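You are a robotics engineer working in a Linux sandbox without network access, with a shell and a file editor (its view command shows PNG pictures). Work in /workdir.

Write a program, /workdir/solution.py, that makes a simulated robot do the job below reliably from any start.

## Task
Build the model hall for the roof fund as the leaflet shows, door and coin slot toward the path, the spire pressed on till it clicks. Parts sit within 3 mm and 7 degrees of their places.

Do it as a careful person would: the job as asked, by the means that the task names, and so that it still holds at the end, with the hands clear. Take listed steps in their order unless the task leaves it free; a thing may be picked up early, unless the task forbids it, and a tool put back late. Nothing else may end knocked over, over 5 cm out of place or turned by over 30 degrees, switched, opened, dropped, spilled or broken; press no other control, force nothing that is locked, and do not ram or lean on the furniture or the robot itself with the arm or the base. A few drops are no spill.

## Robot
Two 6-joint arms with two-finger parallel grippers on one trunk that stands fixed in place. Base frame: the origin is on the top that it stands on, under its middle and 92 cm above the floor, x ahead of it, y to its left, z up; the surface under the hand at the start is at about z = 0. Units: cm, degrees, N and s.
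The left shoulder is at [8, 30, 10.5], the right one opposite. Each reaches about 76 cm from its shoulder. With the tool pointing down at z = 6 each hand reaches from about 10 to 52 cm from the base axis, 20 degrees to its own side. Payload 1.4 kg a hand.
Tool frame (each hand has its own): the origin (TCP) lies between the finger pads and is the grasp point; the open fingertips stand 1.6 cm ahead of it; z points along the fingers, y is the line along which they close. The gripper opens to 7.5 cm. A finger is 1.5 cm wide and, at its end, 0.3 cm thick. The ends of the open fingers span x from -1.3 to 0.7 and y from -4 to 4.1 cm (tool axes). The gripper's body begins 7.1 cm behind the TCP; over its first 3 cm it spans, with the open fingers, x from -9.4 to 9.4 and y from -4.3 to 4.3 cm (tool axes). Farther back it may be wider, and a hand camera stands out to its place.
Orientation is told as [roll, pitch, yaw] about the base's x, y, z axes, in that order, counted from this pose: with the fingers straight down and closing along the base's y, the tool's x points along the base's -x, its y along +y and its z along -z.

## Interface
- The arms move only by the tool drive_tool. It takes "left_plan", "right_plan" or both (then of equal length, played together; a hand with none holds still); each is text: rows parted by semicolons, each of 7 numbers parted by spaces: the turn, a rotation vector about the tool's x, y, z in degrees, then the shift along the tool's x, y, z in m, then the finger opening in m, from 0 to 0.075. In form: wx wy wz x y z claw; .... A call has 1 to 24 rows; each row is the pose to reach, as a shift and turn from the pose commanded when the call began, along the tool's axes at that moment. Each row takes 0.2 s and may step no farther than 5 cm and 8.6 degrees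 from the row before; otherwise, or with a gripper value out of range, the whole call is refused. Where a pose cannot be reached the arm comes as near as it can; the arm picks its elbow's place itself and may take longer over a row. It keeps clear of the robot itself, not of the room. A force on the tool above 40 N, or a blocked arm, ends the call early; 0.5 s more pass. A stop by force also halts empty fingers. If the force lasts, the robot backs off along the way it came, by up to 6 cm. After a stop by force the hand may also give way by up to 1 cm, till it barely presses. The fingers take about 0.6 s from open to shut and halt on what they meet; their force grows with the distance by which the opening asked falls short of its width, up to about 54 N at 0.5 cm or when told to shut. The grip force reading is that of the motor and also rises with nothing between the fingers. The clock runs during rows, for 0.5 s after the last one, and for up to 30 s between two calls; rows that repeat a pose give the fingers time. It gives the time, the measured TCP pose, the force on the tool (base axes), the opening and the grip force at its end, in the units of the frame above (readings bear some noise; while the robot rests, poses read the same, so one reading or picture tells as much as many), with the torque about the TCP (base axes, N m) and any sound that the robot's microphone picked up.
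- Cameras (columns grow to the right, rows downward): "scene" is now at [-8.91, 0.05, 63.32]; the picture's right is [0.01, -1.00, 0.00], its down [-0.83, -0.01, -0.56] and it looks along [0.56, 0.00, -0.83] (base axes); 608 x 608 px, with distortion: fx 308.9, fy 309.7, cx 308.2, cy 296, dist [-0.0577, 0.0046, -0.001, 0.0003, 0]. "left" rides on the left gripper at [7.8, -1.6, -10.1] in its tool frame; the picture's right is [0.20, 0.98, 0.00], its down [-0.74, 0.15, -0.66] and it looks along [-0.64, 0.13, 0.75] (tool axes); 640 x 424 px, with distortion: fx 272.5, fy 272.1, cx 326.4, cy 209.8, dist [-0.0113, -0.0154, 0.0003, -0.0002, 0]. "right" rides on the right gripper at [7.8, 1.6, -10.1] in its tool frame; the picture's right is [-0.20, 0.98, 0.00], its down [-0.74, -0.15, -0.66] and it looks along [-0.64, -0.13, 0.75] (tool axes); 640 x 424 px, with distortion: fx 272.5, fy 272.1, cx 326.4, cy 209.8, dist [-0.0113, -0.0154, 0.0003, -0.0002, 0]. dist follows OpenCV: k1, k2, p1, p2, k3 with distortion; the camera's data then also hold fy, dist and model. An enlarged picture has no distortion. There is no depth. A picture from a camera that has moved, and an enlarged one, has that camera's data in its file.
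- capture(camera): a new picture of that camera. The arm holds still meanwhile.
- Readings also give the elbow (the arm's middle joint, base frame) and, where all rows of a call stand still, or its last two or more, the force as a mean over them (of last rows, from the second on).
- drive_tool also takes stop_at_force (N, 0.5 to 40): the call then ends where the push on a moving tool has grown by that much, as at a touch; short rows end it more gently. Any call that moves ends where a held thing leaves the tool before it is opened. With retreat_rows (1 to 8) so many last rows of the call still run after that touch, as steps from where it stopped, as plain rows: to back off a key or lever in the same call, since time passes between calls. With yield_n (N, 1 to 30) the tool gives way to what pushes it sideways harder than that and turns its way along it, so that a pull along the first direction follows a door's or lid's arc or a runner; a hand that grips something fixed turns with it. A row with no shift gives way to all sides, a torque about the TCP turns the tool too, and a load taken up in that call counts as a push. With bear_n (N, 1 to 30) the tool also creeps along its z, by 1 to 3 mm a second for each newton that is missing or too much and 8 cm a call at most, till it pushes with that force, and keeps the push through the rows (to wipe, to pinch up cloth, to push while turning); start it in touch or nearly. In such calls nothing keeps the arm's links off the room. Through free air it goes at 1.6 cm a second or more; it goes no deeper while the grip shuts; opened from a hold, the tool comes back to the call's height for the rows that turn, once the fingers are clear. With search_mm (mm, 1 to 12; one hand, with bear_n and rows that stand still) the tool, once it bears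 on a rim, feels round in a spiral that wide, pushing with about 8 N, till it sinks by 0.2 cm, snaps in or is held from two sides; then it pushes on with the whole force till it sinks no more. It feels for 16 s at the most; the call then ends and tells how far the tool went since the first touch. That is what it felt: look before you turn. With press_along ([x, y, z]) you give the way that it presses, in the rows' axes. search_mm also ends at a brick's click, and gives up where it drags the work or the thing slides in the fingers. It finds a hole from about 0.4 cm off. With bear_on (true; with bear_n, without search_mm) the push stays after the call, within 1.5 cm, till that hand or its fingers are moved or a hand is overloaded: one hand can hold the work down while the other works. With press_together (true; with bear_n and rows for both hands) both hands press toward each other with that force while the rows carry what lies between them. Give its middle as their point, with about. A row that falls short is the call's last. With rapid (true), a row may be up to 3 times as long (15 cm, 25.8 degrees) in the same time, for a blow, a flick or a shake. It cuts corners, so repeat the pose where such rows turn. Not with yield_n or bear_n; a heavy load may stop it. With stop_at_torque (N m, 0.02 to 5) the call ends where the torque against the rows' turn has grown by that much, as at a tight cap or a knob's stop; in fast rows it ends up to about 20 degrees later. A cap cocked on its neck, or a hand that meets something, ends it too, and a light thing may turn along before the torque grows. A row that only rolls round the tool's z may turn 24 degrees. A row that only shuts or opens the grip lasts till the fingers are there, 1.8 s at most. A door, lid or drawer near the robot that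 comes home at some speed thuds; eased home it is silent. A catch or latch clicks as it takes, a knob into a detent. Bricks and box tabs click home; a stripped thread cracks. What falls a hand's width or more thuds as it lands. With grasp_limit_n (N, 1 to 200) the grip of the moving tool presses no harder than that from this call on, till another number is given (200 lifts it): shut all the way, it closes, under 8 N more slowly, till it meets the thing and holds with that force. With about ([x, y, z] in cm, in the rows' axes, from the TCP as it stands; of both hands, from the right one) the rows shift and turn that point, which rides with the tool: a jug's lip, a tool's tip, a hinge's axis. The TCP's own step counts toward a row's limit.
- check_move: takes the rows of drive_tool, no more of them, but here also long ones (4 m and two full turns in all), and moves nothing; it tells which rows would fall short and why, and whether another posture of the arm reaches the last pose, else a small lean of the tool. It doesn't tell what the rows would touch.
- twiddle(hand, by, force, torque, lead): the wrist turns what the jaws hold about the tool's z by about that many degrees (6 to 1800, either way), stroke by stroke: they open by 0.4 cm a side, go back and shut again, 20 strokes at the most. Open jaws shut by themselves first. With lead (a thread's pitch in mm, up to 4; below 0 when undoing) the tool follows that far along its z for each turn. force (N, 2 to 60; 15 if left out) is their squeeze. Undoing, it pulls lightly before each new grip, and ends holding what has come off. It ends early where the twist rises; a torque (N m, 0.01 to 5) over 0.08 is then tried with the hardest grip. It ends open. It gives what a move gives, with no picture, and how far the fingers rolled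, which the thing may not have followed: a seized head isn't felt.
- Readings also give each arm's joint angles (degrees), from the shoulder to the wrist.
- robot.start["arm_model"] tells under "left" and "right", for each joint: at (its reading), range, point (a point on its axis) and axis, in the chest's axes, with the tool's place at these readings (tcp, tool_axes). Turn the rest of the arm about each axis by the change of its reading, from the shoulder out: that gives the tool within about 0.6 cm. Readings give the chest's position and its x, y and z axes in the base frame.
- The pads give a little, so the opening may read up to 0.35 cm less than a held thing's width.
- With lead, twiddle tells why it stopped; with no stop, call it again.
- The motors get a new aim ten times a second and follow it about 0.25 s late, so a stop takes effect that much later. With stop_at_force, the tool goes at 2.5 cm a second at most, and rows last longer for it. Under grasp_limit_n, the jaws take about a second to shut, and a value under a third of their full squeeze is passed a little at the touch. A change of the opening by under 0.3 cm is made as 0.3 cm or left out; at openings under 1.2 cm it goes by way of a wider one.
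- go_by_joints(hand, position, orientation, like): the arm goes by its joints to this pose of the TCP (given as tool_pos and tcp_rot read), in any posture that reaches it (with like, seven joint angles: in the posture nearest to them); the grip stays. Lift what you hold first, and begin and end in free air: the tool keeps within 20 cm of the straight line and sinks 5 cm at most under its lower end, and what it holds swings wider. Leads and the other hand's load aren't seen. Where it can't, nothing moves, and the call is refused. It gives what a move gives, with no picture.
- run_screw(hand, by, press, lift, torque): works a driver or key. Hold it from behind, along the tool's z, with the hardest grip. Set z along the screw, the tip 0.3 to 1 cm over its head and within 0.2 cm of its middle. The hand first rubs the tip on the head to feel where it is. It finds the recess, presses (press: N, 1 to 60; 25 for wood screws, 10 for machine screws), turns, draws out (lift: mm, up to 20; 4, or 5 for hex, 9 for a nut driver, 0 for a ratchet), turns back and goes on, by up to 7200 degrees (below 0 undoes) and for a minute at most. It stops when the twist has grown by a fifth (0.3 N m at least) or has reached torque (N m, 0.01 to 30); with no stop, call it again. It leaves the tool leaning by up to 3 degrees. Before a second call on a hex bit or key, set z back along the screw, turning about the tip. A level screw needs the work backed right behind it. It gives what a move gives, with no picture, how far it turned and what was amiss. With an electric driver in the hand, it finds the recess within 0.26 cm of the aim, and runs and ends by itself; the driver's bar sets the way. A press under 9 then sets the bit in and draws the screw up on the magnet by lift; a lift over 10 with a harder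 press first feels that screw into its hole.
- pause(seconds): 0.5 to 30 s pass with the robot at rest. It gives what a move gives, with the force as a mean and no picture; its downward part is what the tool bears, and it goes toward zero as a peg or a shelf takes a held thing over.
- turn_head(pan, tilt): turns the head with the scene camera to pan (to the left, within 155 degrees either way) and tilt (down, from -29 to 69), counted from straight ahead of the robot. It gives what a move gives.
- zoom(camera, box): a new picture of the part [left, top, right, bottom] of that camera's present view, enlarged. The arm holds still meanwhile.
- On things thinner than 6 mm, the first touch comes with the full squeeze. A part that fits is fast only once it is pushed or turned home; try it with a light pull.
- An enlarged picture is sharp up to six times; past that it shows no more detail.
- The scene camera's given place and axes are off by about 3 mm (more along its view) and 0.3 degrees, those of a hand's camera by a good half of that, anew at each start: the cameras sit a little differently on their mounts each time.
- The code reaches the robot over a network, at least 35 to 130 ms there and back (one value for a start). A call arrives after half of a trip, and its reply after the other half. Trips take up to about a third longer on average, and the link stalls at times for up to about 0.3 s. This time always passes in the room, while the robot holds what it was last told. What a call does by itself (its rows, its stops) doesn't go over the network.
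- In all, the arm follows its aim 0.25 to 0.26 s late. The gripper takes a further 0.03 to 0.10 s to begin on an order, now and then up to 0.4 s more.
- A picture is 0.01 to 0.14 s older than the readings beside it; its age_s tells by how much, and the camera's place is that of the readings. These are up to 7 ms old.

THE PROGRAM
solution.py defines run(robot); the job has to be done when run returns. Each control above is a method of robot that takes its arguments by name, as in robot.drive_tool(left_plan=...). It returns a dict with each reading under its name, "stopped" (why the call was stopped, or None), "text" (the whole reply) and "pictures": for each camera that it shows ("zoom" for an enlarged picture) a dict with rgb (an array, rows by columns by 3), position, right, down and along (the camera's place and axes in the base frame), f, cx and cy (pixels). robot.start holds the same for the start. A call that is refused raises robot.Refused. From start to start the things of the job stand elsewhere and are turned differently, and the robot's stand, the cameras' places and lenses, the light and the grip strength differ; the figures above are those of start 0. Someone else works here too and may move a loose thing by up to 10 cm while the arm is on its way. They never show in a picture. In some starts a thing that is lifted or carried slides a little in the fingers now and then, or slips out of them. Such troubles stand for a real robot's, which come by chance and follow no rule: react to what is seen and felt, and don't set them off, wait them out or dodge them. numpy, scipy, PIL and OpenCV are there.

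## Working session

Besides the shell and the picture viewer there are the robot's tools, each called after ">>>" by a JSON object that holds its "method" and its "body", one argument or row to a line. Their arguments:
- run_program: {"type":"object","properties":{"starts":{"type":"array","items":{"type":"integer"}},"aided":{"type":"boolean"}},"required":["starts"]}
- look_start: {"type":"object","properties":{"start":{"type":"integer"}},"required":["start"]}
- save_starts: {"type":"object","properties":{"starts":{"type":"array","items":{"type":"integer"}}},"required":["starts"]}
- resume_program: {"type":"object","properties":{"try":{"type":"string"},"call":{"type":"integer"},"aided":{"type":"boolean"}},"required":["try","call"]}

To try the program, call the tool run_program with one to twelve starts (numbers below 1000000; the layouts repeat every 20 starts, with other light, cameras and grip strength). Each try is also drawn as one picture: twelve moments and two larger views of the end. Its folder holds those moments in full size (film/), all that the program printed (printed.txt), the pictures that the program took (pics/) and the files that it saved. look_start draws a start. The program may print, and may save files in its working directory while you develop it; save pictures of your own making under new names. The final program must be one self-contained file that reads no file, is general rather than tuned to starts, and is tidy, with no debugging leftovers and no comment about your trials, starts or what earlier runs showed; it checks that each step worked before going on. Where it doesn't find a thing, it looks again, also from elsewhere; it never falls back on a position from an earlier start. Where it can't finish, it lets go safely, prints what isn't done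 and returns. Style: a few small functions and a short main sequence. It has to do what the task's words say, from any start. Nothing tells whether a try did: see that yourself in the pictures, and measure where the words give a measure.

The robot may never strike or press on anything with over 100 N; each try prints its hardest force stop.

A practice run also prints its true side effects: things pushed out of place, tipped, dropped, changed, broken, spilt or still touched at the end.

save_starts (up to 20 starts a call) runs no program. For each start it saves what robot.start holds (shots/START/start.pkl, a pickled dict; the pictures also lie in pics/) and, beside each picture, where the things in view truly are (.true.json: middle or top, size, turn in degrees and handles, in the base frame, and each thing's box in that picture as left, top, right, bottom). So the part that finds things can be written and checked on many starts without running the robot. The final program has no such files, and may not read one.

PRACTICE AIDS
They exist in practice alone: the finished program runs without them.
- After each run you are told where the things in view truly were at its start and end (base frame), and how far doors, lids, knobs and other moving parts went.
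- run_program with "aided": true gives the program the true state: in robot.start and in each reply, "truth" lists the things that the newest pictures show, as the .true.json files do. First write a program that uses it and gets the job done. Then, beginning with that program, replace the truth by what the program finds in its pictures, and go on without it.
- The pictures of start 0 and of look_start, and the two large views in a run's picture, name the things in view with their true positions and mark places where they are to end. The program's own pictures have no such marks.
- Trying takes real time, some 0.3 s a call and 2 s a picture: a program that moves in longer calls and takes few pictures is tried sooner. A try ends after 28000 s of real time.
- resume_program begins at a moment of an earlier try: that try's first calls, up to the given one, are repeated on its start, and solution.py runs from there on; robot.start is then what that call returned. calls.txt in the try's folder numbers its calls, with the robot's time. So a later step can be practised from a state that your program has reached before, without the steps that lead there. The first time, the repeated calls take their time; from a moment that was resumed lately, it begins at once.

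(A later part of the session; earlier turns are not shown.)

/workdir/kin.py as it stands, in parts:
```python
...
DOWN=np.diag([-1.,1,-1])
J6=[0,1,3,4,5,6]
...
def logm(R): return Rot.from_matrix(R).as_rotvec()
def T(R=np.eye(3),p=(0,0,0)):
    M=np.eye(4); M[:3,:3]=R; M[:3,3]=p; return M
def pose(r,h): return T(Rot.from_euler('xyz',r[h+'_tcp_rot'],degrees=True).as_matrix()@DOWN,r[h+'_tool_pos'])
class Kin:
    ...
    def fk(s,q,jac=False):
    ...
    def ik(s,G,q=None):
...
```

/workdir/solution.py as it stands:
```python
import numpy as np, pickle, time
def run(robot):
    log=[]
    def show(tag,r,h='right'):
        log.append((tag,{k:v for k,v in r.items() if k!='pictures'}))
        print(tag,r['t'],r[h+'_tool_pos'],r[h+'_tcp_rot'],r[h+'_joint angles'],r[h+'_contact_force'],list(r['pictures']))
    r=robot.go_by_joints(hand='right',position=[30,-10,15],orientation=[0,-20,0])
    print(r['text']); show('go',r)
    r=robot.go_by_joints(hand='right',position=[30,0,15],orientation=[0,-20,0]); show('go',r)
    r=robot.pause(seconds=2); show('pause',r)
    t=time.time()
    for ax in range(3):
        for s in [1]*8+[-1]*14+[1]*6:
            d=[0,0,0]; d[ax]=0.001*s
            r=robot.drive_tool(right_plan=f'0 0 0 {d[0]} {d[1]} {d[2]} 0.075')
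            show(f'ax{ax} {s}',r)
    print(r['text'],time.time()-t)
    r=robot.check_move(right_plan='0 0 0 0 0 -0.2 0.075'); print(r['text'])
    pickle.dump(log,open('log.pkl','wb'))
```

View /workdir/pics/plot.png

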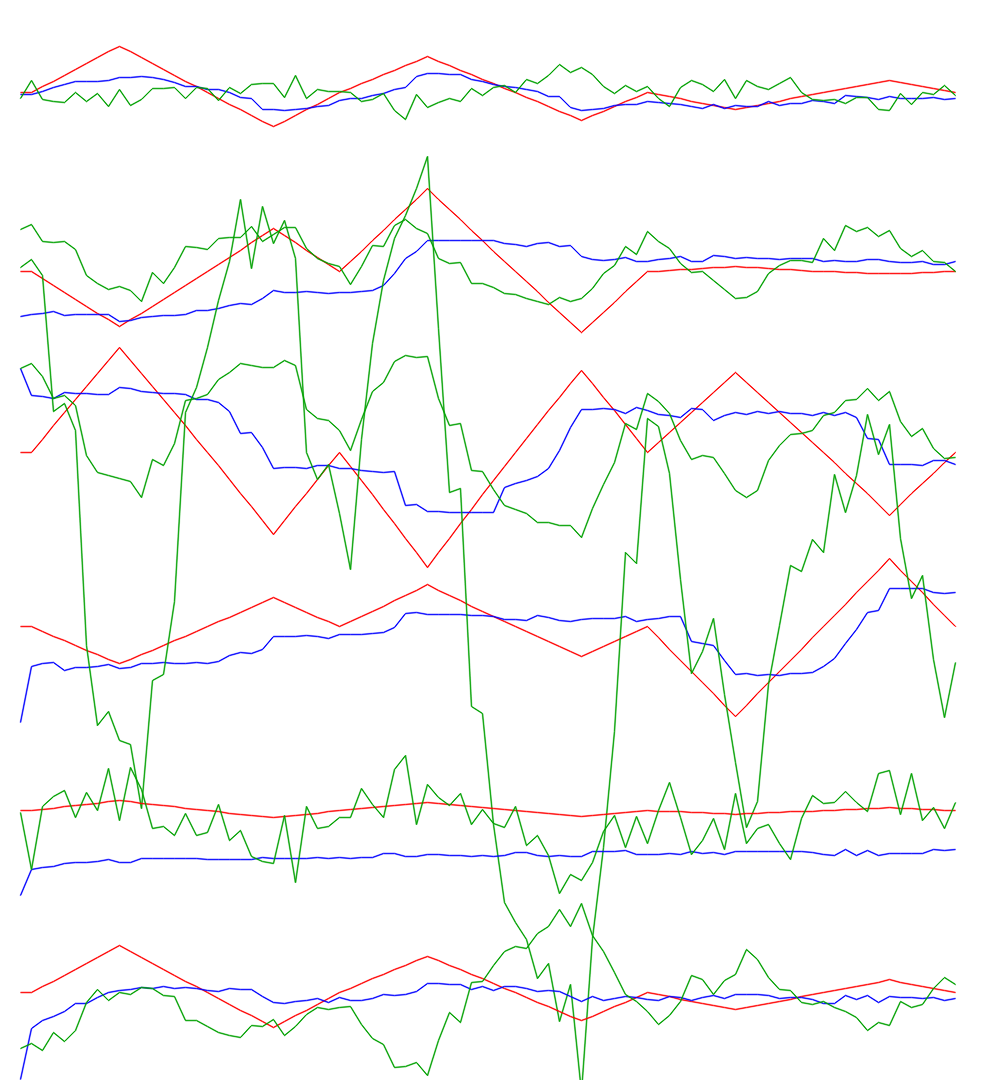

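```bash
cd /workdir; cat > exp2.py <<'E'
import pickle,time
def rows(C,Gs,w):
    out=[]
    for G in Gs:
        D=np.linalg.inv(C)@G
        out.append(' '.join('%.6f'%v for v in np.r_[np.degrees(logm(D[:3,:3])),D[:3,3]/100,w]))
    return ';'.join(out)
def run(robot):
    H=['left','right']
    K={h:Kin(robot.start,h) for h in H}
    C={}
    for h,p,o in (('left',[36,22,17],[0,-25,-30]),('right',[30,0,15],[0,-20,0])):
        r=robot.go_by_joints(hand=h,position=p,orientation=o)
        C[h]=T(Rot.from_euler('xyz',o,degrees=True).as_matrix()@DOWN,p)
    q0={h:K[h].ik(C[h]) for h in H}
    log=[]
    def rec(tag,r):
        log.append((tag,{h:K[h].ik(C[h]) for h in H},{k:v for k,v in r.items() if k not in('pictures','text')}))
    def go(tag,dqs):
        a={}
        for h in H:
            Gs=[K[h].fk(q0[h]+np.radians(d)) for d in dqs]
            a[h+'_plan']=rows(C[h],Gs,.075); C[h]=Gs[-1]
        r=robot.drive_tool(**a); rec(tag,r)
    sg=np.array([1,1,-1,1,1,1.])
    def dith(c,A,n): return [c+sg*A*(1-k/n)*(-1)**(k//2) for k in range(n)]+[c]
    for s in (.5,1,1.5,2.5,-.5,-1,-1.5,-2.5):
        go('reset',dith(np.zeros(6),2.5,22))
        rec('rest',robot.pause(seconds=1))
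        go(f'step {s}',[sg*s])
        for k in (.5,1,2,4): rec('p',robot.pause(seconds=k))
    x=0
    go('reset',dith(np.zeros(6),2.5,22))
    for s in [1]*14+[-1]*28+[1]*22:
        x+=.25*s; go('tri',[sg*x])
    pickle.dump(log,open('log.pkl','wb'))
E
cat kin.py exp2.py > solution.py
```

```text
(no output)
```

>>> {"method": "run_program", "body": {
  "starts": [0]
}}

```text
start 0: the program ran to its end; ended at 194 s after 123 calls; force stops 0; side effects: none; picture: runs/005_start0/film.png
truly, at the start (base frame, cm): corner post middle [23.8, -9.8, 6.0], turned -90.0 degrees; corner post middle [23.8, -15.3, 6.0], turned -90.0 degrees; corner post middle [29.3, -9.8, 6.0], turned -90.0 degrees; corner post middle [29.3, -15.3, 6.0], turned -90.0 degrees; door wall middle [23.8, 25.2, 5.3], turned -90.0 degrees; long window wall middle [29.8, 25.2, 5.3], turned -90.0 degrees; short window wall middle [35.8, 21.2, 5.3], turned -90.0 degrees; short window wall middle [35.8, 30.7, 5.3], turned -90.0 degrees; model roof middle [44.3, -15.3, 5.2], turned -90.0 degrees; bell tower middle [45.8, 31.2, 4.4], turned -90.0 degrees; chimney middle [45.8, 19.2, 3.8], turned -90.0 degrees; door step middle [45.8, 11.2, 2.8], turned -90.0 degrees; lawn sign middle [23.8, -21.8, 4.7], turned -90.0 degrees; model tree middle [30.3, -21.8, 5.6], turned -90.0 degrees; spire middle [45.8, 25.2, 4.0], turned -90.0 degrees; dinner bun middle [49.0, -34.5, 2.2]
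truly, at the end (base frame, cm): corner post middle [23.8, -9.8, 6.0], turned -90.0 degrees; corner post middle [23.8, -15.3, 6.0], turned -90.0 degrees; corner post middle [29.3, -9.8, 6.0], turned -90.0 degrees; corner post middle [29.3, -15.3, 6.0], turned -90.0 degrees; door wall middle [23.8, 25.2, 5.3], turned -90.0 degrees; long window wall middle [29.8, 25.2, 5.3], turned -90.0 degrees; short window wall middle [35.8, 21.2, 5.3], turned -90.0 degrees; short window wall middle [35.8, 30.7, 5.3], turned -90.0 degrees; model roof middle [44.3, -15.3, 5.2], turned -90.0 degrees; bell tower middle [45.8, 31.2, 4.4], turned -90.0 degrees; chimney middle [45.8, 19.2, 3.8], turned -90.0 degrees; door step middle [45.8, 11.2, 2.8], turned -90.0 degrees; lawn sign middle [23.8, -21.8, 4.7], turned -90.0 degrees; model tree middle [30.3, -21.8, 5.6], turned -90.0 degrees; spire middle [45.8, 25.2, 4.0], turned -90.0 degrees; lawn base middle [29.3, 5.2, 3.0], turned -90.0 degrees
```

```bash
cd /workdir; cat > an2.py <<'E'
import pickle,numpy as np,cv2
from kin import *
np.set_printoptions(precision=2,suppress=True,linewidth=200,floatmode='fixed',sign=' ')
st=pickle.load(open('shots/0/start.pkl','rb'))
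L=pickle.load(open('runs/005_start0/log.pkl','rb'))
img=np.full((600,1800,3),255,np.uint8)
sg=np.array([1,1,-1,1,1,1.])
for hi,h in enumerate(['left','right']):
    K=Kin(st,h); q0=L[0][1][h]; print(h,np.degrees(q0)); tri=[]
    for tag,qc,r in L:
        qr=np.radians(r[h+'_joint angles'])[J6]; q=K.ik(pose(r,h),qr)
        if tag=='tri': tri.append(np.r_[np.degrees(qc[h]-q0)*sg,np.degrees(q-q0)*sg])
        elif h=='right' or tag=='rest': print('%-10s %6.1f'%(tag,r['t']),np.degrees(q-q0)*sg, pose(r,h)[:3,3]-K.fk(q0)[:3,3] if tag=='rest' else '')
    tri=np.array(tri)
    for j in range(6):
        o=np.array([150+300*j,150+300*hi])
        cv2.line(img,tuple(o+[-140,140]),tuple(o+[140,-140]),(200,200,200))
        P=(o+np.c_[tri[:,j],-tri[:,6+j]]*40).astype(np.int32)
        cv2.polylines(img,[P],False,(255,0,0),1,cv2.LINE_AA)
        for p in P: cv2.circle(img,tuple(p),2,(0,0,255),-1)
cv2.imwrite('pics/plot.png',img)
E
python3 an2.py
```

```text
left [ 13.33  -3.97  98.96  60.93  83.04 -15.19]
rest          9.1 [-0.08 -0.07 -0.41 -0.04  0.07  0.17] [-0.12  0.08 -0.18]
rest         26.2 [ 0.01  0.28  0.13  0.12  0.12  0.06] [ 0.03  0.02 -0.09]
rest         43.3 [ 0.07  0.07 -0.21 -0.03  0.20  0.03] [-0.05  0.03 -0.15]
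rest         60.5 [-0.03  0.08 -0.18 -0.05  0.03  0.13] [-0.03  0.02 -0.13]
rest         77.6 [ 0.06  0.15 -0.09  0.03  0.14  0.11] [-0.03  0.01 -0.13]
rest         94.7 [-0.03  0.09 -0.21  0.01  0.01  0.03] [-0.06  0.03 -0.16]
rest        111.8 [ 0.01  0.06 -0.17  0.06  0.08 -0.03] [-0.07  0.04 -0.13]
rest        128.9 [ 0.04  0.10 -0.32 -0.14  0.14  0.09] [-0.04  0.02 -0.21]
right [  53.21   19.90   74.65   73.15  105.90   51.48]
reset         7.6 [-0.06  0.17  0.20  0.07 -0.09 -0.04] 
rest          9.1 [-0.06  0.17  0.20  0.07 -0.09 -0.04] [ 0.04  0.03 -0.02]
step 0.5      9.9 [ 0.06  0.14  0.16  0.07 -0.09 -0.02] 
p            10.9 [ 0.06  0.14  0.16  0.07 -0.09 -0.02] 
p            12.5 [ 0.07  0.17  0.21  0.10 -0.08 -0.01] 
p            15.0 [ 0.09  0.21  0.30  0.15 -0.08  0.01] 
p            19.5 [ 0.11  0.22  0.31  0.16 -0.08  0.03] 
reset        24.7 [ 0.01  0.16 -0.24 -0.19 -0.09  0.06] 
rest         26.2 [ 0.01  0.16 -0.24 -0.19 -0.09  0.06] [-0.02  0.03 -0.21]
step 1       27.0 [ 0.49  0.17 -0.12 -0.05  0.19  0.06] 
p            28.0 [ 0.50  0.26  0.03  0.07  0.23 -0.01] 
p            29.6 [ 0.54  0.12 -0.15 -0.11  0.25 -0.02] 
p            32.1 [ 0.56  0.19 -0.01 -0.03  0.26  0.01] 
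p            36.6 [ 0.61  0.24  0.12  0.07  0.27  0.06] 
reset        41.8 [-0.00  0.29 -0.53 -0.17 -0.14 -0.11] 
rest         43.3 [ 0.00  0.31 -0.48 -0.11 -0.12 -0.01] [-0.09 -0.06 -0.42]
step 1.5     44.2 [ 1.12  0.30 -0.05  0.23  0.70  0.37] 
p            45.2 [ 1.06  0.33  0.31  0.61  0.73  0.52] 
p            46.7 [ 1.11  0.29  0.27  0.56  0.82  0.55] 
p            49.3 [ 1.13  0.36  0.39  0.61  0.82  0.57] 
p            53.8 [ 1.17  0.45  0.59  0.73  0.83  0.61] 
reset        59.0 [ 0.10  0.26 -0.09  0.05  0.05 -0.08] 
rest         60.5 [ 0.10  0.26 -0.09  0.05  0.05 -0.08] [-0.06  0.00 -0.21]
step 2.5     61.3 [ 2.23  0.86  0.77  0.79  1.40  1.41] 
p            62.3 [ 2.22  1.05  1.00  1.23  1.68  1.71] 
p            63.9 [ 2.23  1.08  1.06  1.27  1.68  1.72] 
p            66.4 [ 2.27  0.99  0.96  1.11  1.71  1.72] 
p            70.9 [ 2.31  1.11  1.14  1.19  1.72  1.76] 
reset        76.1 [-0.04  0.25 -0.43 -0.13 -0.09  0.02] 
rest         77.6 [-0.04  0.25 -0.40 -0.11 -0.09  0.02] [-0.05 -0.06 -0.35]
step -0.5    78.4 [-0.26  0.15 -0.55 -0.24 -0.16 -0.03] 
p            79.4 [-0.30  0.16 -0.54 -0.25 -0.17 -0.06] 
p            80.9 [-0.29  0.17 -0.49 -0.19 -0.15  0.04] 
p            83.5 [-0.30  0.15 -0.52 -0.20 -0.15  0.03] 
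p            88.0 [-0.31  0.14 -0.52 -0.19 -0.15  0.02] 
reset        93.2 [ 0.02  0.13 -0.44 -0.24 -0.01 -0.08] 
rest         94.7 [ 0.01  0.07 -0.50 -0.33 -0.07 -0.12] [-0.04 -0.02 -0.27]
step -1      95.5 [-0.36  0.06 -0.49 -0.31 -0.21 -0.09] 
p            96.5 [-0.41  0.05 -0.50 -0.33 -0.22 -0.13] 
p            98.0 [-0.43  0.04 -0.51 -0.34 -0.22 -0.16] 
p           100.6 [-0.45  0.05 -0.47 -0.29 -0.20 -0.07] 
p           105.1 [-0.49  0.04 -0.49 -0.31 -0.21 -0.12] 
reset       110.3 [-0.04  0.39 -0.30 -0.15 -0.09  0.02] 
rest        111.8 [-0.07  0.31 -0.40 -0.25 -0.16 -0.03] [-0.01 -0.01 -0.38]
step -1.5   112.5 [-0.77  0.12 -0.70 -0.48 -0.50 -0.35] 
p           113.6 [-0.95 -0.01 -0.82 -0.63 -0.77 -0.66] 
p           115.1 [-0.97 -0.02 -0.83 -0.64 -0.77 -0.68] 
p           117.7 [-0.96 -0.00 -0.80 -0.63 -0.77 -0.67] 
p           122.2 [-1.02 -0.12 -0.96 -0.75 -0.82 -0.66] 
reset       127.3 [-0.02  0.12 -0.04  0.10 -0.06 -0.04] 
rest        128.9 [-0.03  0.15  0.03  0.16 -0.04  0.05] [-0.02 -0.04 -0.09]
step -2.5   129.6 [-1.98 -0.81 -1.83 -1.05 -1.32 -1.31] 
p           130.7 [-2.05 -1.19 -1.87 -1.64 -1.69 -1.60] 
p           132.2 [-2.06 -1.21 -1.90 -1.65 -1.69 -1.61] 
p           134.8 [-2.07 -1.25 -1.95 -1.67 -1.69 -1.63] 
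p           139.3 [-2.10 -1.31 -2.06 -1.72 -1.70 -1.66] 
reset       144.4 [ 0.14  0.25 -0.37 -0.15 -0.02 -0.02] 
```

View /workdir/pics/plot.png

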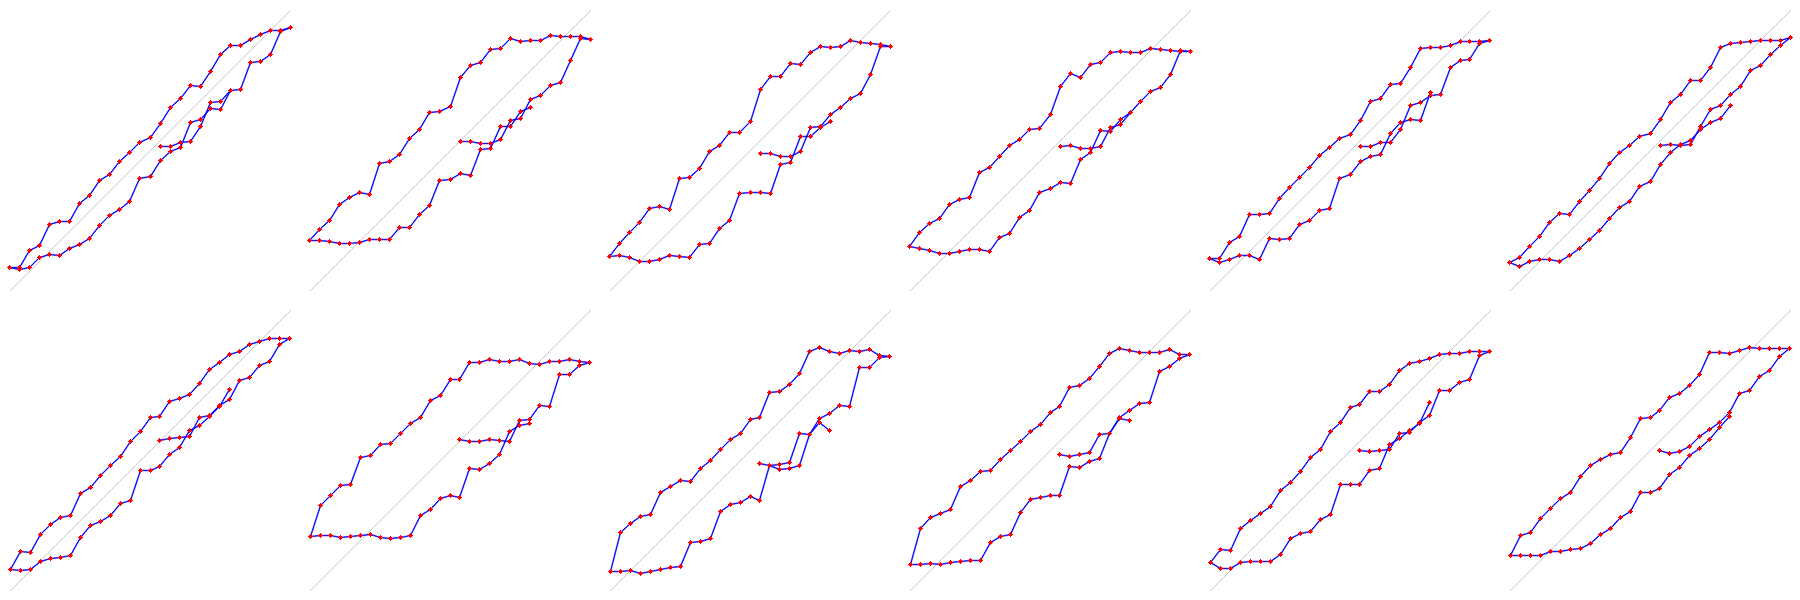

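```bash
cd /workdir
cat > exp3.py <<'E'
import pickle,time
def ori(yaw,lean): return Rot.from_euler('xyz',[0,-lean,yaw],degrees=True).as_matrix()@DOWN
def px(p,P):
    d=np.array(P)-p['position']; z=d@p['along']
    return p['cx']+p['f']*(d@p['right'])/z, p['cy']+p['f']*(d@p['down'])/z,z
def run(robot):
    K={h:Kin(robot.start,h) for h in ('left','right')}
    log=[]
    def keep(tag,r):
        log.append((tag,r)); return r
    def zoom(cam,p,P,size,tag):
        u,v,z=px(p,P); hh=p['f']*size/z/2; H,W=p['rgb'].shape[:2]; hw=hh*W/H
        u=np.clip(u,hw,W-hw); v=np.clip(v,hh,H-hh)
        keep(tag,robot.zoom(camera=cam,box=[int(u-hw),int(v-hh),int(u+hw),int(v+hh)]))
    def look(h,P,yaw,lean,D,up,zs,tag):
        R=ori(yaw,lean); c=np.array([7.8,1.6 if h=='right' else -1.6,-10.1])
        a=np.radians(up); d=np.array([-np.sin(a),-c[1]/14,np.cos(a)])
        p=np.array(P)-R@(c+D*d)
        try: robot.go_by_joints(hand=h,position=list(p),orientation=[0,-lean,yaw])
        except robot.Refused as e: print(tag,p,e); return
        r=robot.pause(seconds=1)
        print(tag,np.round(p,1),r[h+'_joint angles'])
        r=keep(tag,robot.capture(camera=h)); keep(tag+' r',robot.pause(seconds=.5))
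        for Q,s in zs: zoom(h,r['pictures'][h],Q,s,tag)
        return r
    robot.turn_head(pan=6,tilt=55)
    r=keep('scene',robot.capture(camera='scene')); sp=r['pictures']['scene']
    for P,s in (([29.3,5.2,4],22),([29.3,25,4],20),([27,-15.5,5],19),([44.3,-15.3,5],20),([45.8,21,4],26)): zoom('scene',sp,P,s,'scene')
    look('right',[26.5,-12.5,10],30,5,16,15,[([23.8,-9.8,10],5),([29.3,-15.3,10],5)],'posts')
    look('right',[27,-21.8,6],20,20,19,22,[([23.8,-21.8,5],8),([30.3,-21.8,5],9)],'tree')
    look('right',[44.3,-15.3,6],0,15,21,18,[([44.3,-15.3,8],8)],'roof')
    look('right',[44.3,-15.3,6],80,20,24,25,[([44.3,-15.3,5],14)],'roof2')
    look('right',[29.3,5.2,4],60,5,20,18,[([28,0,4],6),([24,-1,4],6)],'plate')
    look('right',[29.3,5.2,4],0,25,24,22,[([29.3,5.2,4],16)],'plate2')
    for P,s in (([22,4,20],30),): zoom('scene',sp,P,s,'scene hand')
    robot.go_by_joints(hand='right',position=[30,-25,20],orientation=[0,-25,0])
    look('left',[45.8,28.2,4],0,15,17,22,[([45.8,31.2,4.5],6),([45.8,25.2,4],6)],'tower')
    look('left',[45.8,15.2,3],-40,15,17,22,[([45.8,19.2,4],6),([45.8,11.2,3],6)],'step')
    look('left',[29.8,25.2,6],-100,15,22,25,[([23.8,25.2,5],9),([35.8,21.2,5],9)],'walls')
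    look('left',[29.3,5.2,4],-80,10,20,20,[([29.3,5.2,4],14)],'plate3')
    for P,s in (([29,14,18],30),): zoom('scene',sp,P,s,'scene hand')
    print([t for t in log[-1][1]['truth'] if 'base' in t['name']], [t for tag,r in log for t in r.get('truth',[]) if 'base' in t['name']][:1])
    pickle.dump(log,open('log.pkl','wb'))
E
cat kin.py exp3.py > solution.py
```

```text
(no output)
```

>>> {"method": "run_program", "body": {
  "starts": [7],
  "aided": true
}}

```text
start 7: the program ran to its end; ended at 43 s after 61 calls; force stops 0; side effects: none; picture: runs/006_start7/film.png
truly, at the start (base frame, cm): corner post middle [23.8, -9.8, 6.0], turned -90.0 degrees; corner post middle [23.8, -15.3, 6.0], turned -90.0 degrees; corner post middle [29.3, -9.8, 6.0], turned -90.0 degrees; corner post middle [29.3, -15.3, 6.0], turned -90.0 degrees; door wall middle [23.8, 25.2, 5.3], turned -90.0 degrees; long window wall middle [29.8, 25.2, 5.3], turned -90.0 degrees; short window wall middle [35.8, 21.2, 5.3], turned -90.0 degrees; short window wall middle [35.8, 30.7, 5.3], turned -90.0 degrees; model roof middle [44.3, -15.3, 5.2], turned -90.0 degrees; bell tower middle [45.8, 31.2, 4.4], turned -90.0 degrees; chimney middle [45.8, 19.2, 3.8], turned -90.0 degrees; door step middle [45.8, 11.2, 2.8], turned -90.0 degrees; lawn sign middle [23.8, -21.8, 4.7], turned -90.0 degrees; model tree middle [30.3, -21.8, 5.6], turned -90.0 degrees; spire middle [45.8, 25.2, 4.0], turned -90.0 degrees; dinner bun middle [49.0, -34.5, 2.2]
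truly, at the end (base frame, cm): corner post middle [23.8, -9.8, 6.0], turned -90.0 degrees; corner post middle [23.8, -15.3, 6.0], turned -90.0 degrees; corner post middle [29.3, -9.8, 6.0], turned -90.0 degrees; corner post middle [29.3, -15.3, 6.0], turned -90.0 degrees; door wall middle [23.8, 25.2, 5.3], turned -90.0 degrees; long window wall middle [29.8, 25.2, 5.3], turned -90.0 degrees; short window wall middle [35.8, 21.2, 5.3], turned -90.0 degrees; short window wall middle [35.8, 30.7, 5.3], turned -90.0 degrees; model roof middle [44.3, -15.3, 5.2], turned -90.0 degrees; bell tower middle [45.8, 31.2, 4.4], turned -90.0 degrees; chimney middle [45.8, 19.2, 3.8], turned -90.0 degrees; door step middle [45.8, 11.2, 2.8], turned -90.0 degrees; lawn sign middle [23.8, -21.8, 4.7], turned -90.0 degrees; model tree middle [30.3, -21.8, 5.6], turned -90.0 degrees; spire middle [45.8, 25.2, 4.0], turned -90.0 degrees; lawn base middle [29.3, 5.2, 3.0], turned -90.0 degrees
posts [ 29.1 -10.7  15.7] [39.1, 12.7, 0.0, 83.0, 79.7, 90.0, 8.2]
tree [ 25.  -21.9  13.3] [23.7, -23.5, 0.0, 120.4, 63.1, 90.7, 3.9]
roof [ 43.  -14.5  15.9] [23.2, 25.8, 0.0, 64.0, 75.9, 94.7, 21.1]
roof2 [ 42.1 -21.2  16.1] [11.8, 20.9, 0.0, 71.1, 80.1, 72.7, -66.2]
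plate [29.12413855  6.2668276  13.02834541] it found no way there; nothing moved
plate2 [23.1  6.3 14.5] [69.0, 23.2, 0.0, 69.4, 76.5, 112.1, 65.9]
tower [45.7 27.9  9.8] [2.7, 25.1, 0.0, 80.0, 61.3, 90.0, 2.3]
step [45.5 15.   8.8] [21.2, 29.1, 0.0, 75.1, 61.3, 85.7, -17.9]
walls [29.6 29.3 15.1] [1.9, -7.1, 0.0, 103.1, 84.7, 76.1, -97.9]
plate3 [28.5  5.6 12.7] [48.7, 12.8, 0.0, 89.1, 71.0, 84.0, -31.8]
[{'name': 'lawn base', 'centre': [29.3, 5.2, 3.0], 'size': [18.4, 15.6, 2.0], 'yaw': -90.0, 'tilt': 0, 'foot_top_z': [2.0, 4.0]}] [{'name': 'lawn base', 'centre': [29.3, 5.2, 3.0], 'size': [18.4, 15.6, 2.0], 'yaw': -90.0, 'tilt': 0, 'foot_top_z': [2.0, 4.0]}]
```

```bash
cd /workdir; cat > mont.py <<'E'
import sys,cv2,numpy as np
def mont(ims,cols,w,out,labels=None):
    ims=[cv2.resize(i,(w,int(i.shape[0]*w/i.shape[1])),interpolation=cv2.INTER_AREA) for i in ims]
    h=max(i.shape[0] for i in ims); R=(len(ims)+cols-1)//cols
    M=np.zeros((R*h,cols*w,3),np.uint8)
    for k,i in enumerate(ims):
        M[k//cols*h:k//cols*h+i.shape[0],k%cols*w:k%cols*w+w]=i
        if labels: cv2.putText(M,str(labels[k]),(k%cols*w+4,k//cols*h+16),0,.55,(255,0,255),2)
    cv2.imwrite(out,M)
if __name__=='__main__':
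    f=sys.argv[4:]; mont([cv2.imread(x) for x in f],int(sys.argv[2]),int(sys.argv[3]),sys.argv[1],[x.split('/')[-1][:-4] for x in f])
E
ls runs/006_start7/pics/*.png | xargs -n1 basename | tr '\n' ' '; cd runs/006_start7/pics; python3 ../../../mont.py ../../../pics/m.png 3 560 $(ls *.png | sed -n '10,21p')
```

```text
000_left.png 000_right.png 000_scene.png 002_scene.png 003_zoom.png 004_zoom.png 005_zoom.png 006_zoom.png 007_zoom.png 010_right.png 012_zoom.png 013_zoom.png 017_right.png 019_zoom.png 020_zoom.png 024_right.png 026_zoom.png 030_right.png 032_zoom.png 036_right.png 039_zoom.png 040_zoom.png 044_left.png 047_zoom.png 048_zoom.png 051_left.png 053_zoom.png 054_zoom.png 058_left.png 060_zoom.png 061_zoom.png 065_left.png 067_zoom.png 068_zoom.png 
```

View /workdir/pics/m.png

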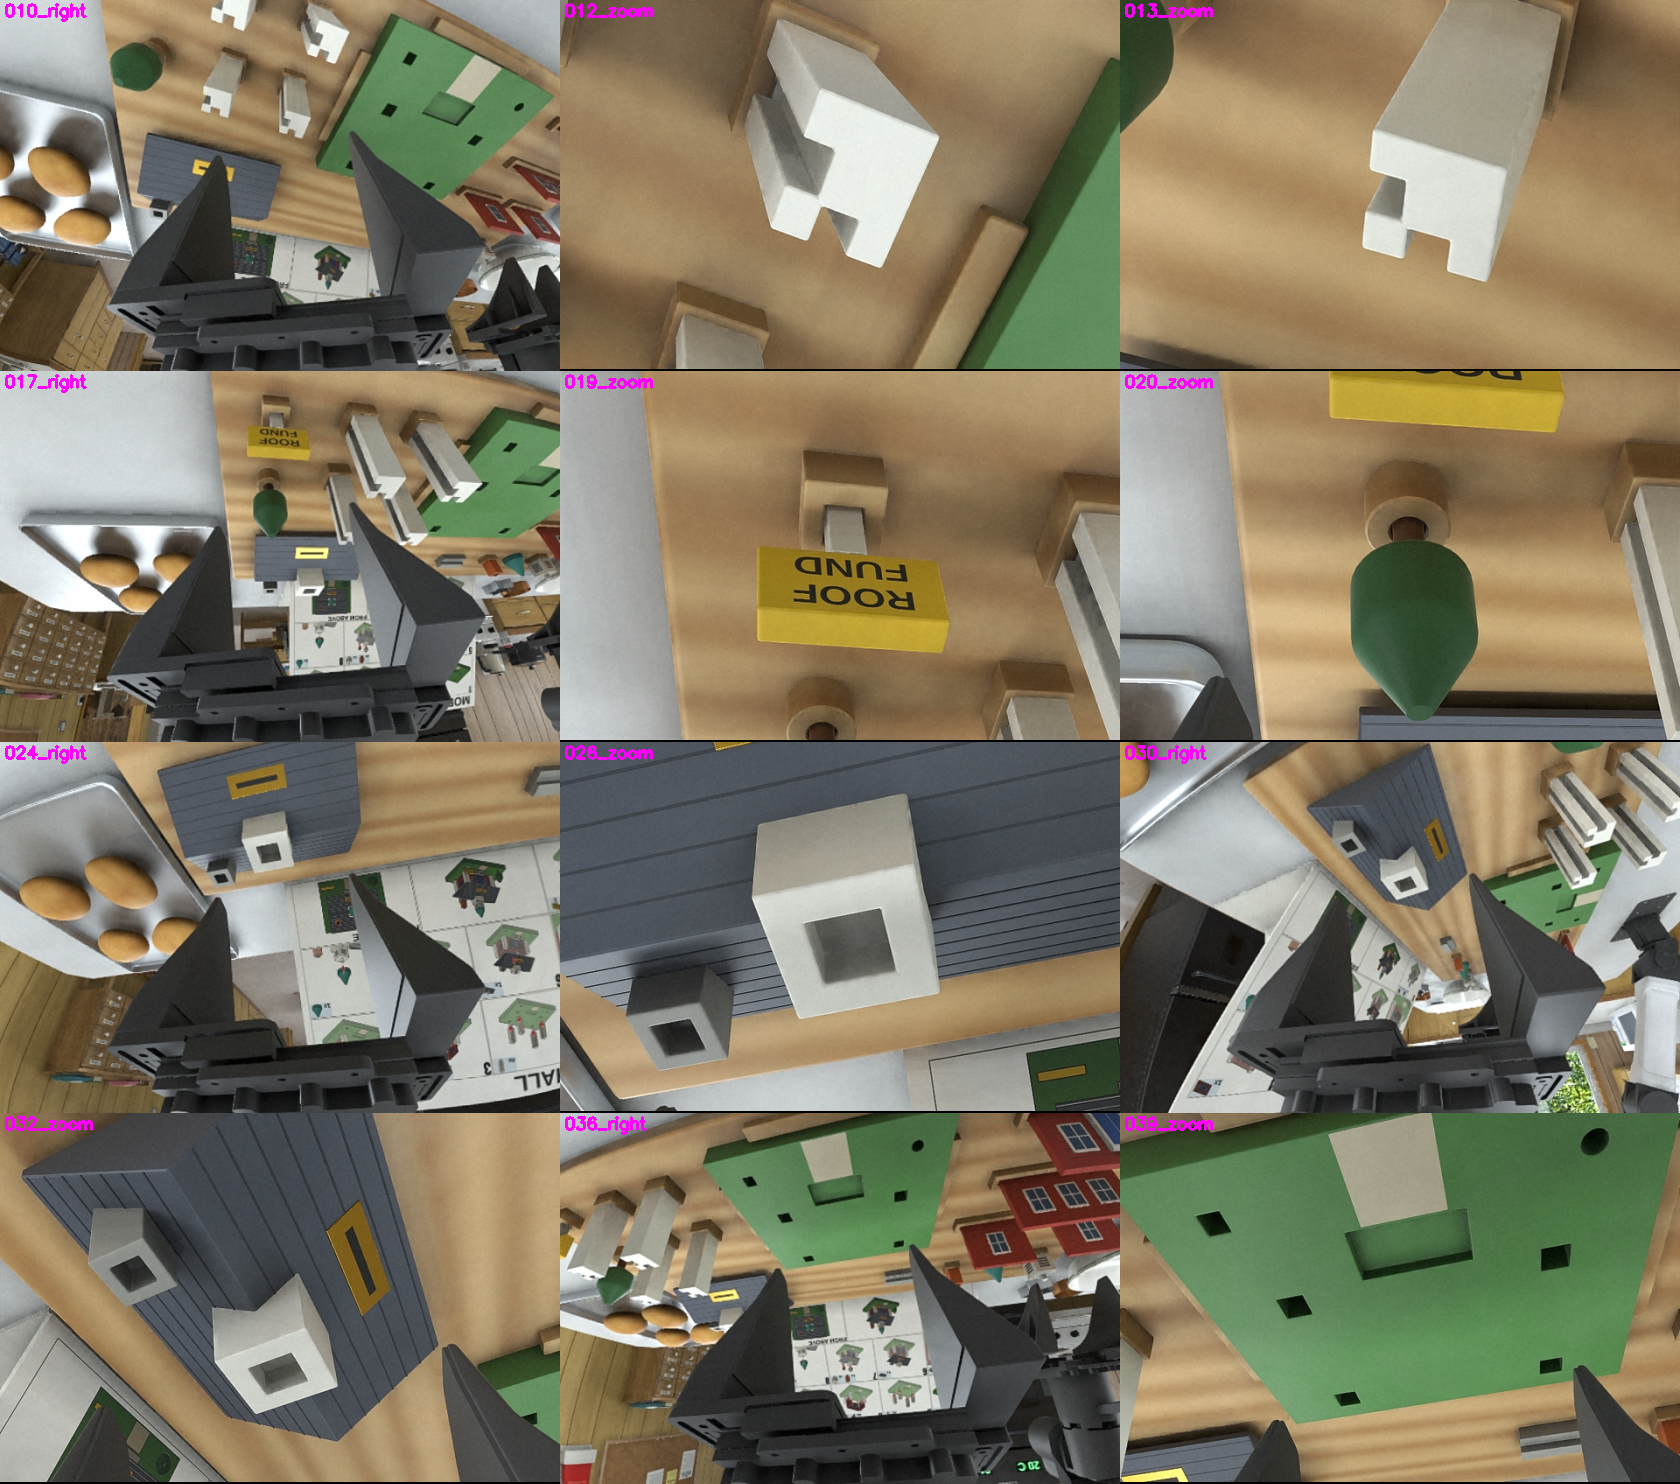

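```bash
cd /workdir/runs/006_start7/pics; python3 ../../../mont.py ../../../pics/m.png 4 440 047_zoom.png 048_zoom.png 053_zoom.png 054_zoom.png 058_left.png 060_zoom.png 061_zoom.png 067_zoom.png 040_zoom.png 068_zoom.png
```

```text
(no output)
```

View /workdir/pics/m.png

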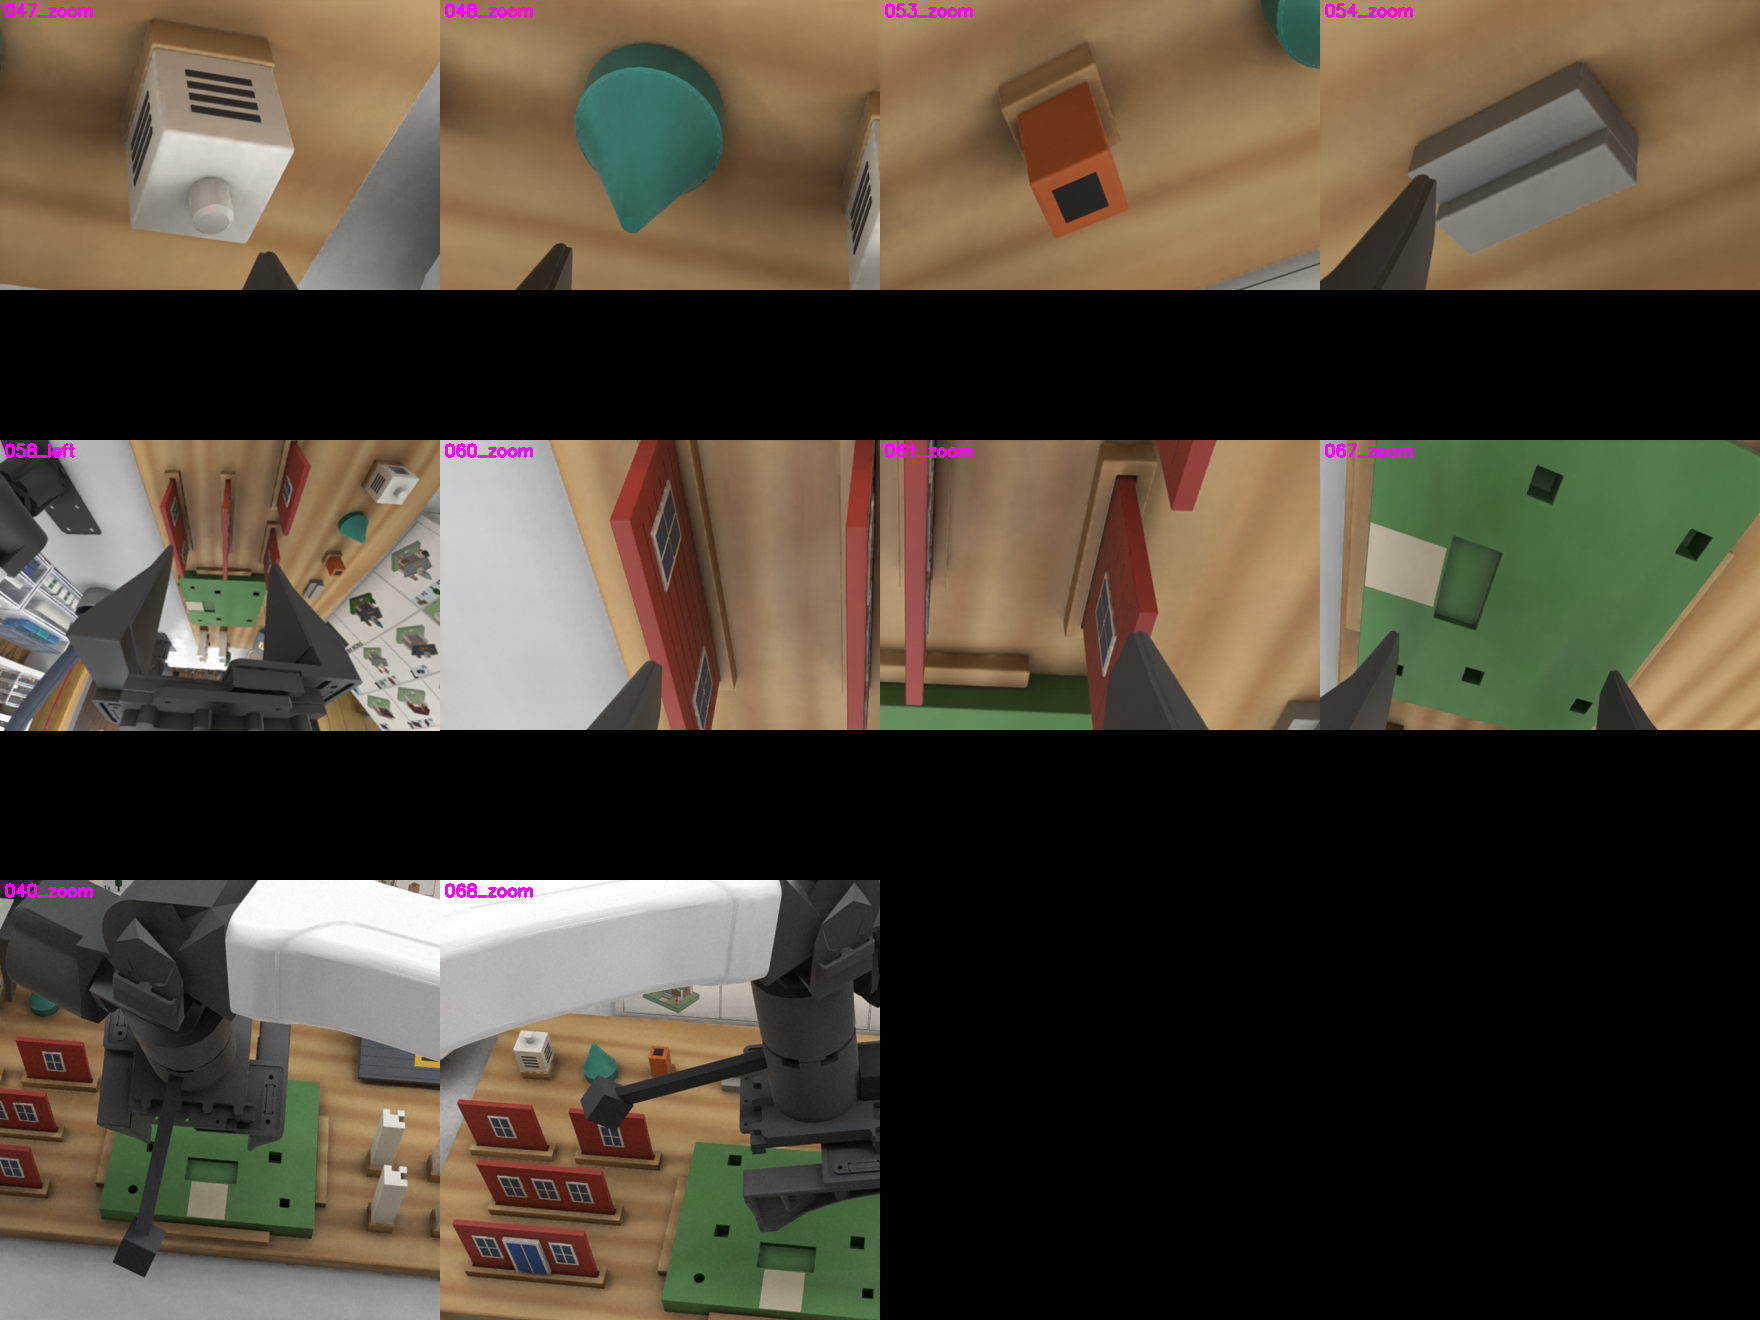

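```bash
cd /workdir
cat > rect.py <<'E'
import pickle,numpy as np,cv2
L=pickle.load(open('runs/006_start7/log.pkl','rb'))
Z=[(t,r['pictures']['zoom']) for t,r in L if 'zoom' in r['pictures']]
print([(i,t,round(p['f'])) for i,(t,p) in enumerate(Z)])
def rect(p,o,ex,ey,w,h,s):
    a,b=np.meshgrid(np.arange(int(w*s))/s-w/2,np.arange(int(h*s))/s-h/2)
    P=np.array(o)+a[...,None]*np.array(ex)+b[...,None]*np.array(ey)-p['position']
    z=P@p['along']
    im=cv2.remap(p['rgb'][...,::-1],(p['cx']+p['f']*(P@p['right'])/z).astype('f4'),(p['cy']+p['f']*(P@p['down'])/z).astype('f4'),cv2.INTER_CUBIC)
    for k in range(-int(w/2),int(w/2)+1):
        x=int((k+w/2)*s); cv2.line(im,(x,0),(x,8),(255,0,255)); cv2.putText(im,str(k),(x-4,20),0,.35,(255,0,255))
    for k in range(-int(h/2),int(h/2)+1):
        y=int((k+h/2)*s); cv2.line(im,(0,y),(8,y),(255,0,255)); cv2.putText(im,str(-k),(10,y+4),0,.35,(255,0,255))
    return im
if __name__=='__main__':
    A=rect(Z[0][1],[29.3,5.2,4],[0,-1,0],[-1,0,0],20,18,40)
    B=rect(Z[1][1],[29.55,25.2,5.25],[0,-1,0],[0,0,-1],12,9,40)
    C=rect(Z[1][1],[23.55,25.2,5.25],[0,-1,0],[0,0,-1],12,9,40)
    D=rect(Z[3][1],[44.3,-15.3,8.4],[0,-1,0],[-1,0,0],16,18,40)
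    cv2.imwrite('pics/m.png',np.hstack([A,np.vstack([B,C]),D]))
E
python3 rect.py
```

```text
[(0, 'scene', 1939), (1, 'scene', 2146), (2, 'scene', 2119), (3, 'scene', 2311), (4, 'scene', 1871), (5, 'posts', 1081), (6, 'posts', 1279), (7, 'tree', 827), (8, 'tree', 1009), (9, 'roof', 980), (10, 'roof2', 701), (11, 'plate2', 612), (12, 'scene hand', 1071), (13, 'tower', 1115), (14, 'tower', 1091), (15, 'step', 973), (16, 'step', 1268), (17, 'walls', 1019), (18, 'walls', 1195), (19, 'plate3', 570), (20, 'scene hand', 1192)]
```

View /workdir/pics/m.png

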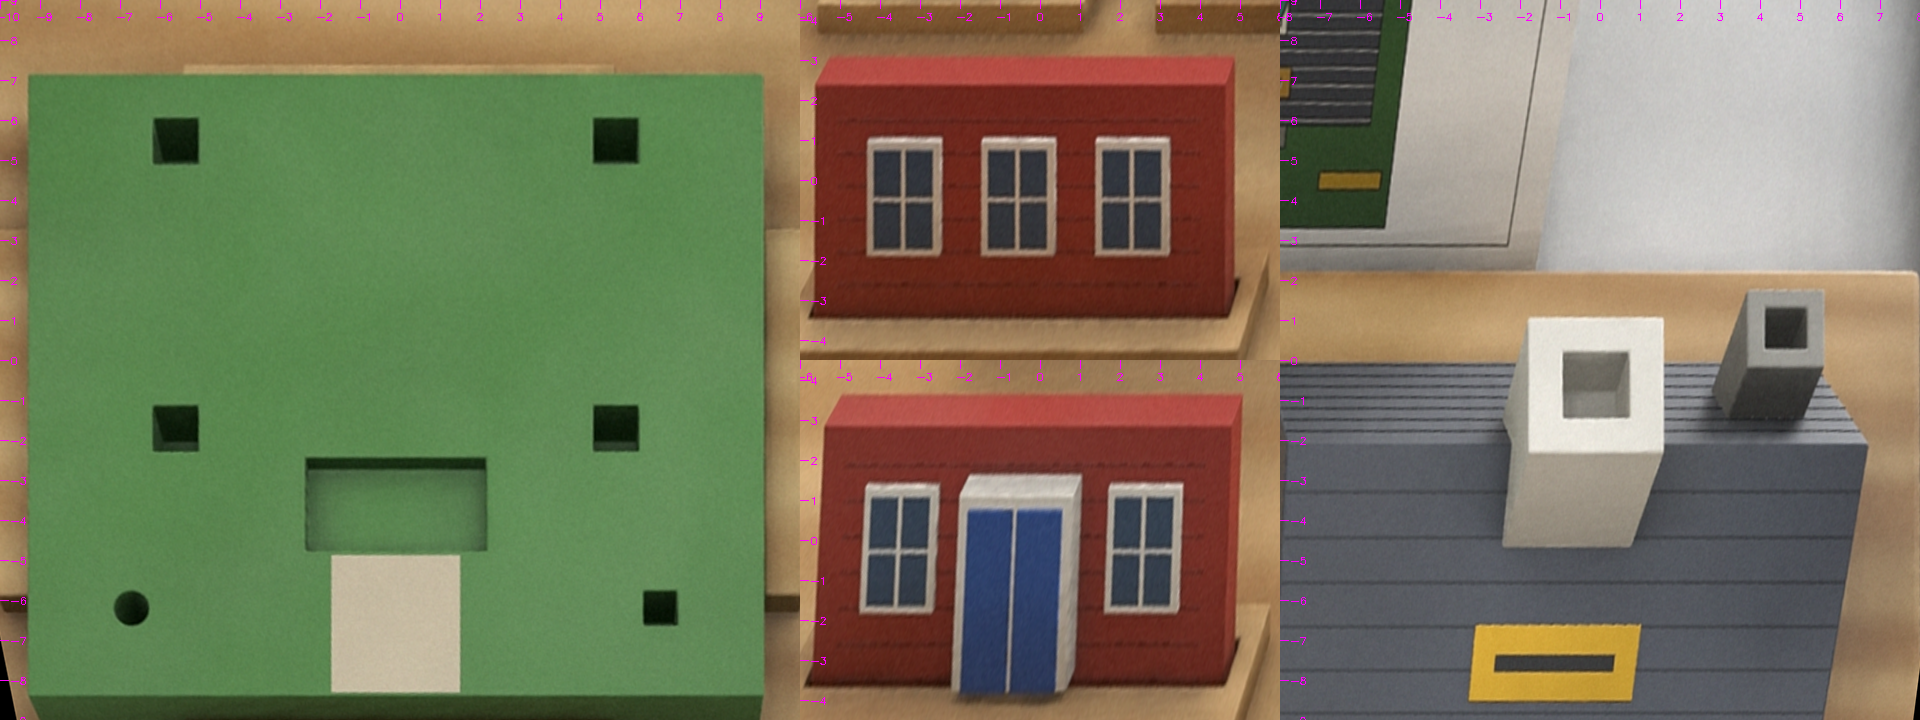

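```bash
cd /workdir; mkdir -p src; cat > src/a_base.py <<'E'
"""Builds the model hall: finds each part, aligns it by the hand camera, and sets it in."""
import itertools

import cv2
import numpy as np
from scipy.spatial import ConvexHull
from scipy.spatial.transform import Rotation

DEG = np.pi / 180
inv = np.linalg.inv
norm = np.linalg.norm


class Trouble(Exception):
    """A step that did not work."""


# ---------------------------------------------------------------- poses (4 x 4, cm)

def frame(place=(0, 0, 0), turn=np.eye(3)):
    pose = np.eye(4)
    pose[:3, :3], pose[:3, 3] = turn, place
    return pose


def rot(vector):
    return Rotation.from_rotvec(vector).as_matrix()


def upright(x, y, z, yaw=0.0):
    return frame((x, y, z), rot((0, 0, yaw * DEG)))


def apply(pose, points):
    return np.asarray(points, float) @ pose[:3, :3].T + pose[:3, 3]


def twist(step, centre):
    """The motion that turns by step[3:] about centre and shifts by step[:3]."""
    turn = rot(step[3:])
    return frame(centre - turn @ centre + step[:3], turn)


def offset(pose, goal):
    """Shift and rotation vector, in base axes, that lead from pose to goal."""
    turn = Rotation.from_matrix(goal[:3, :3] @ pose[:3, :3].T).as_rotvec()
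    return np.r_[goal[:3, 3] - pose[:3, 3], turn]


def unit(vectors):
    return vectors / np.maximum(norm(vectors, axis=-1, keepdims=True), 1e-9)

E
python3 -c "
import cv2
a=cv2.imread('runs/006_start7/pics/013_zoom.png')[120:340,260:480]
b=cv2.imread('runs/006_start7/pics/047_zoom.png')[170:390,210:430]
c=cv2.imread('runs/006_start7/pics/019_zoom.png')[130:350,240:460]
import numpy as np
cv2.imwrite('pics/m.png',cv2.resize(np.hstack([a,b,c]),None,fx=2.5,fy=2.5,interpolation=cv2.INTER_CUBIC))"
```

```text
(no output)
```

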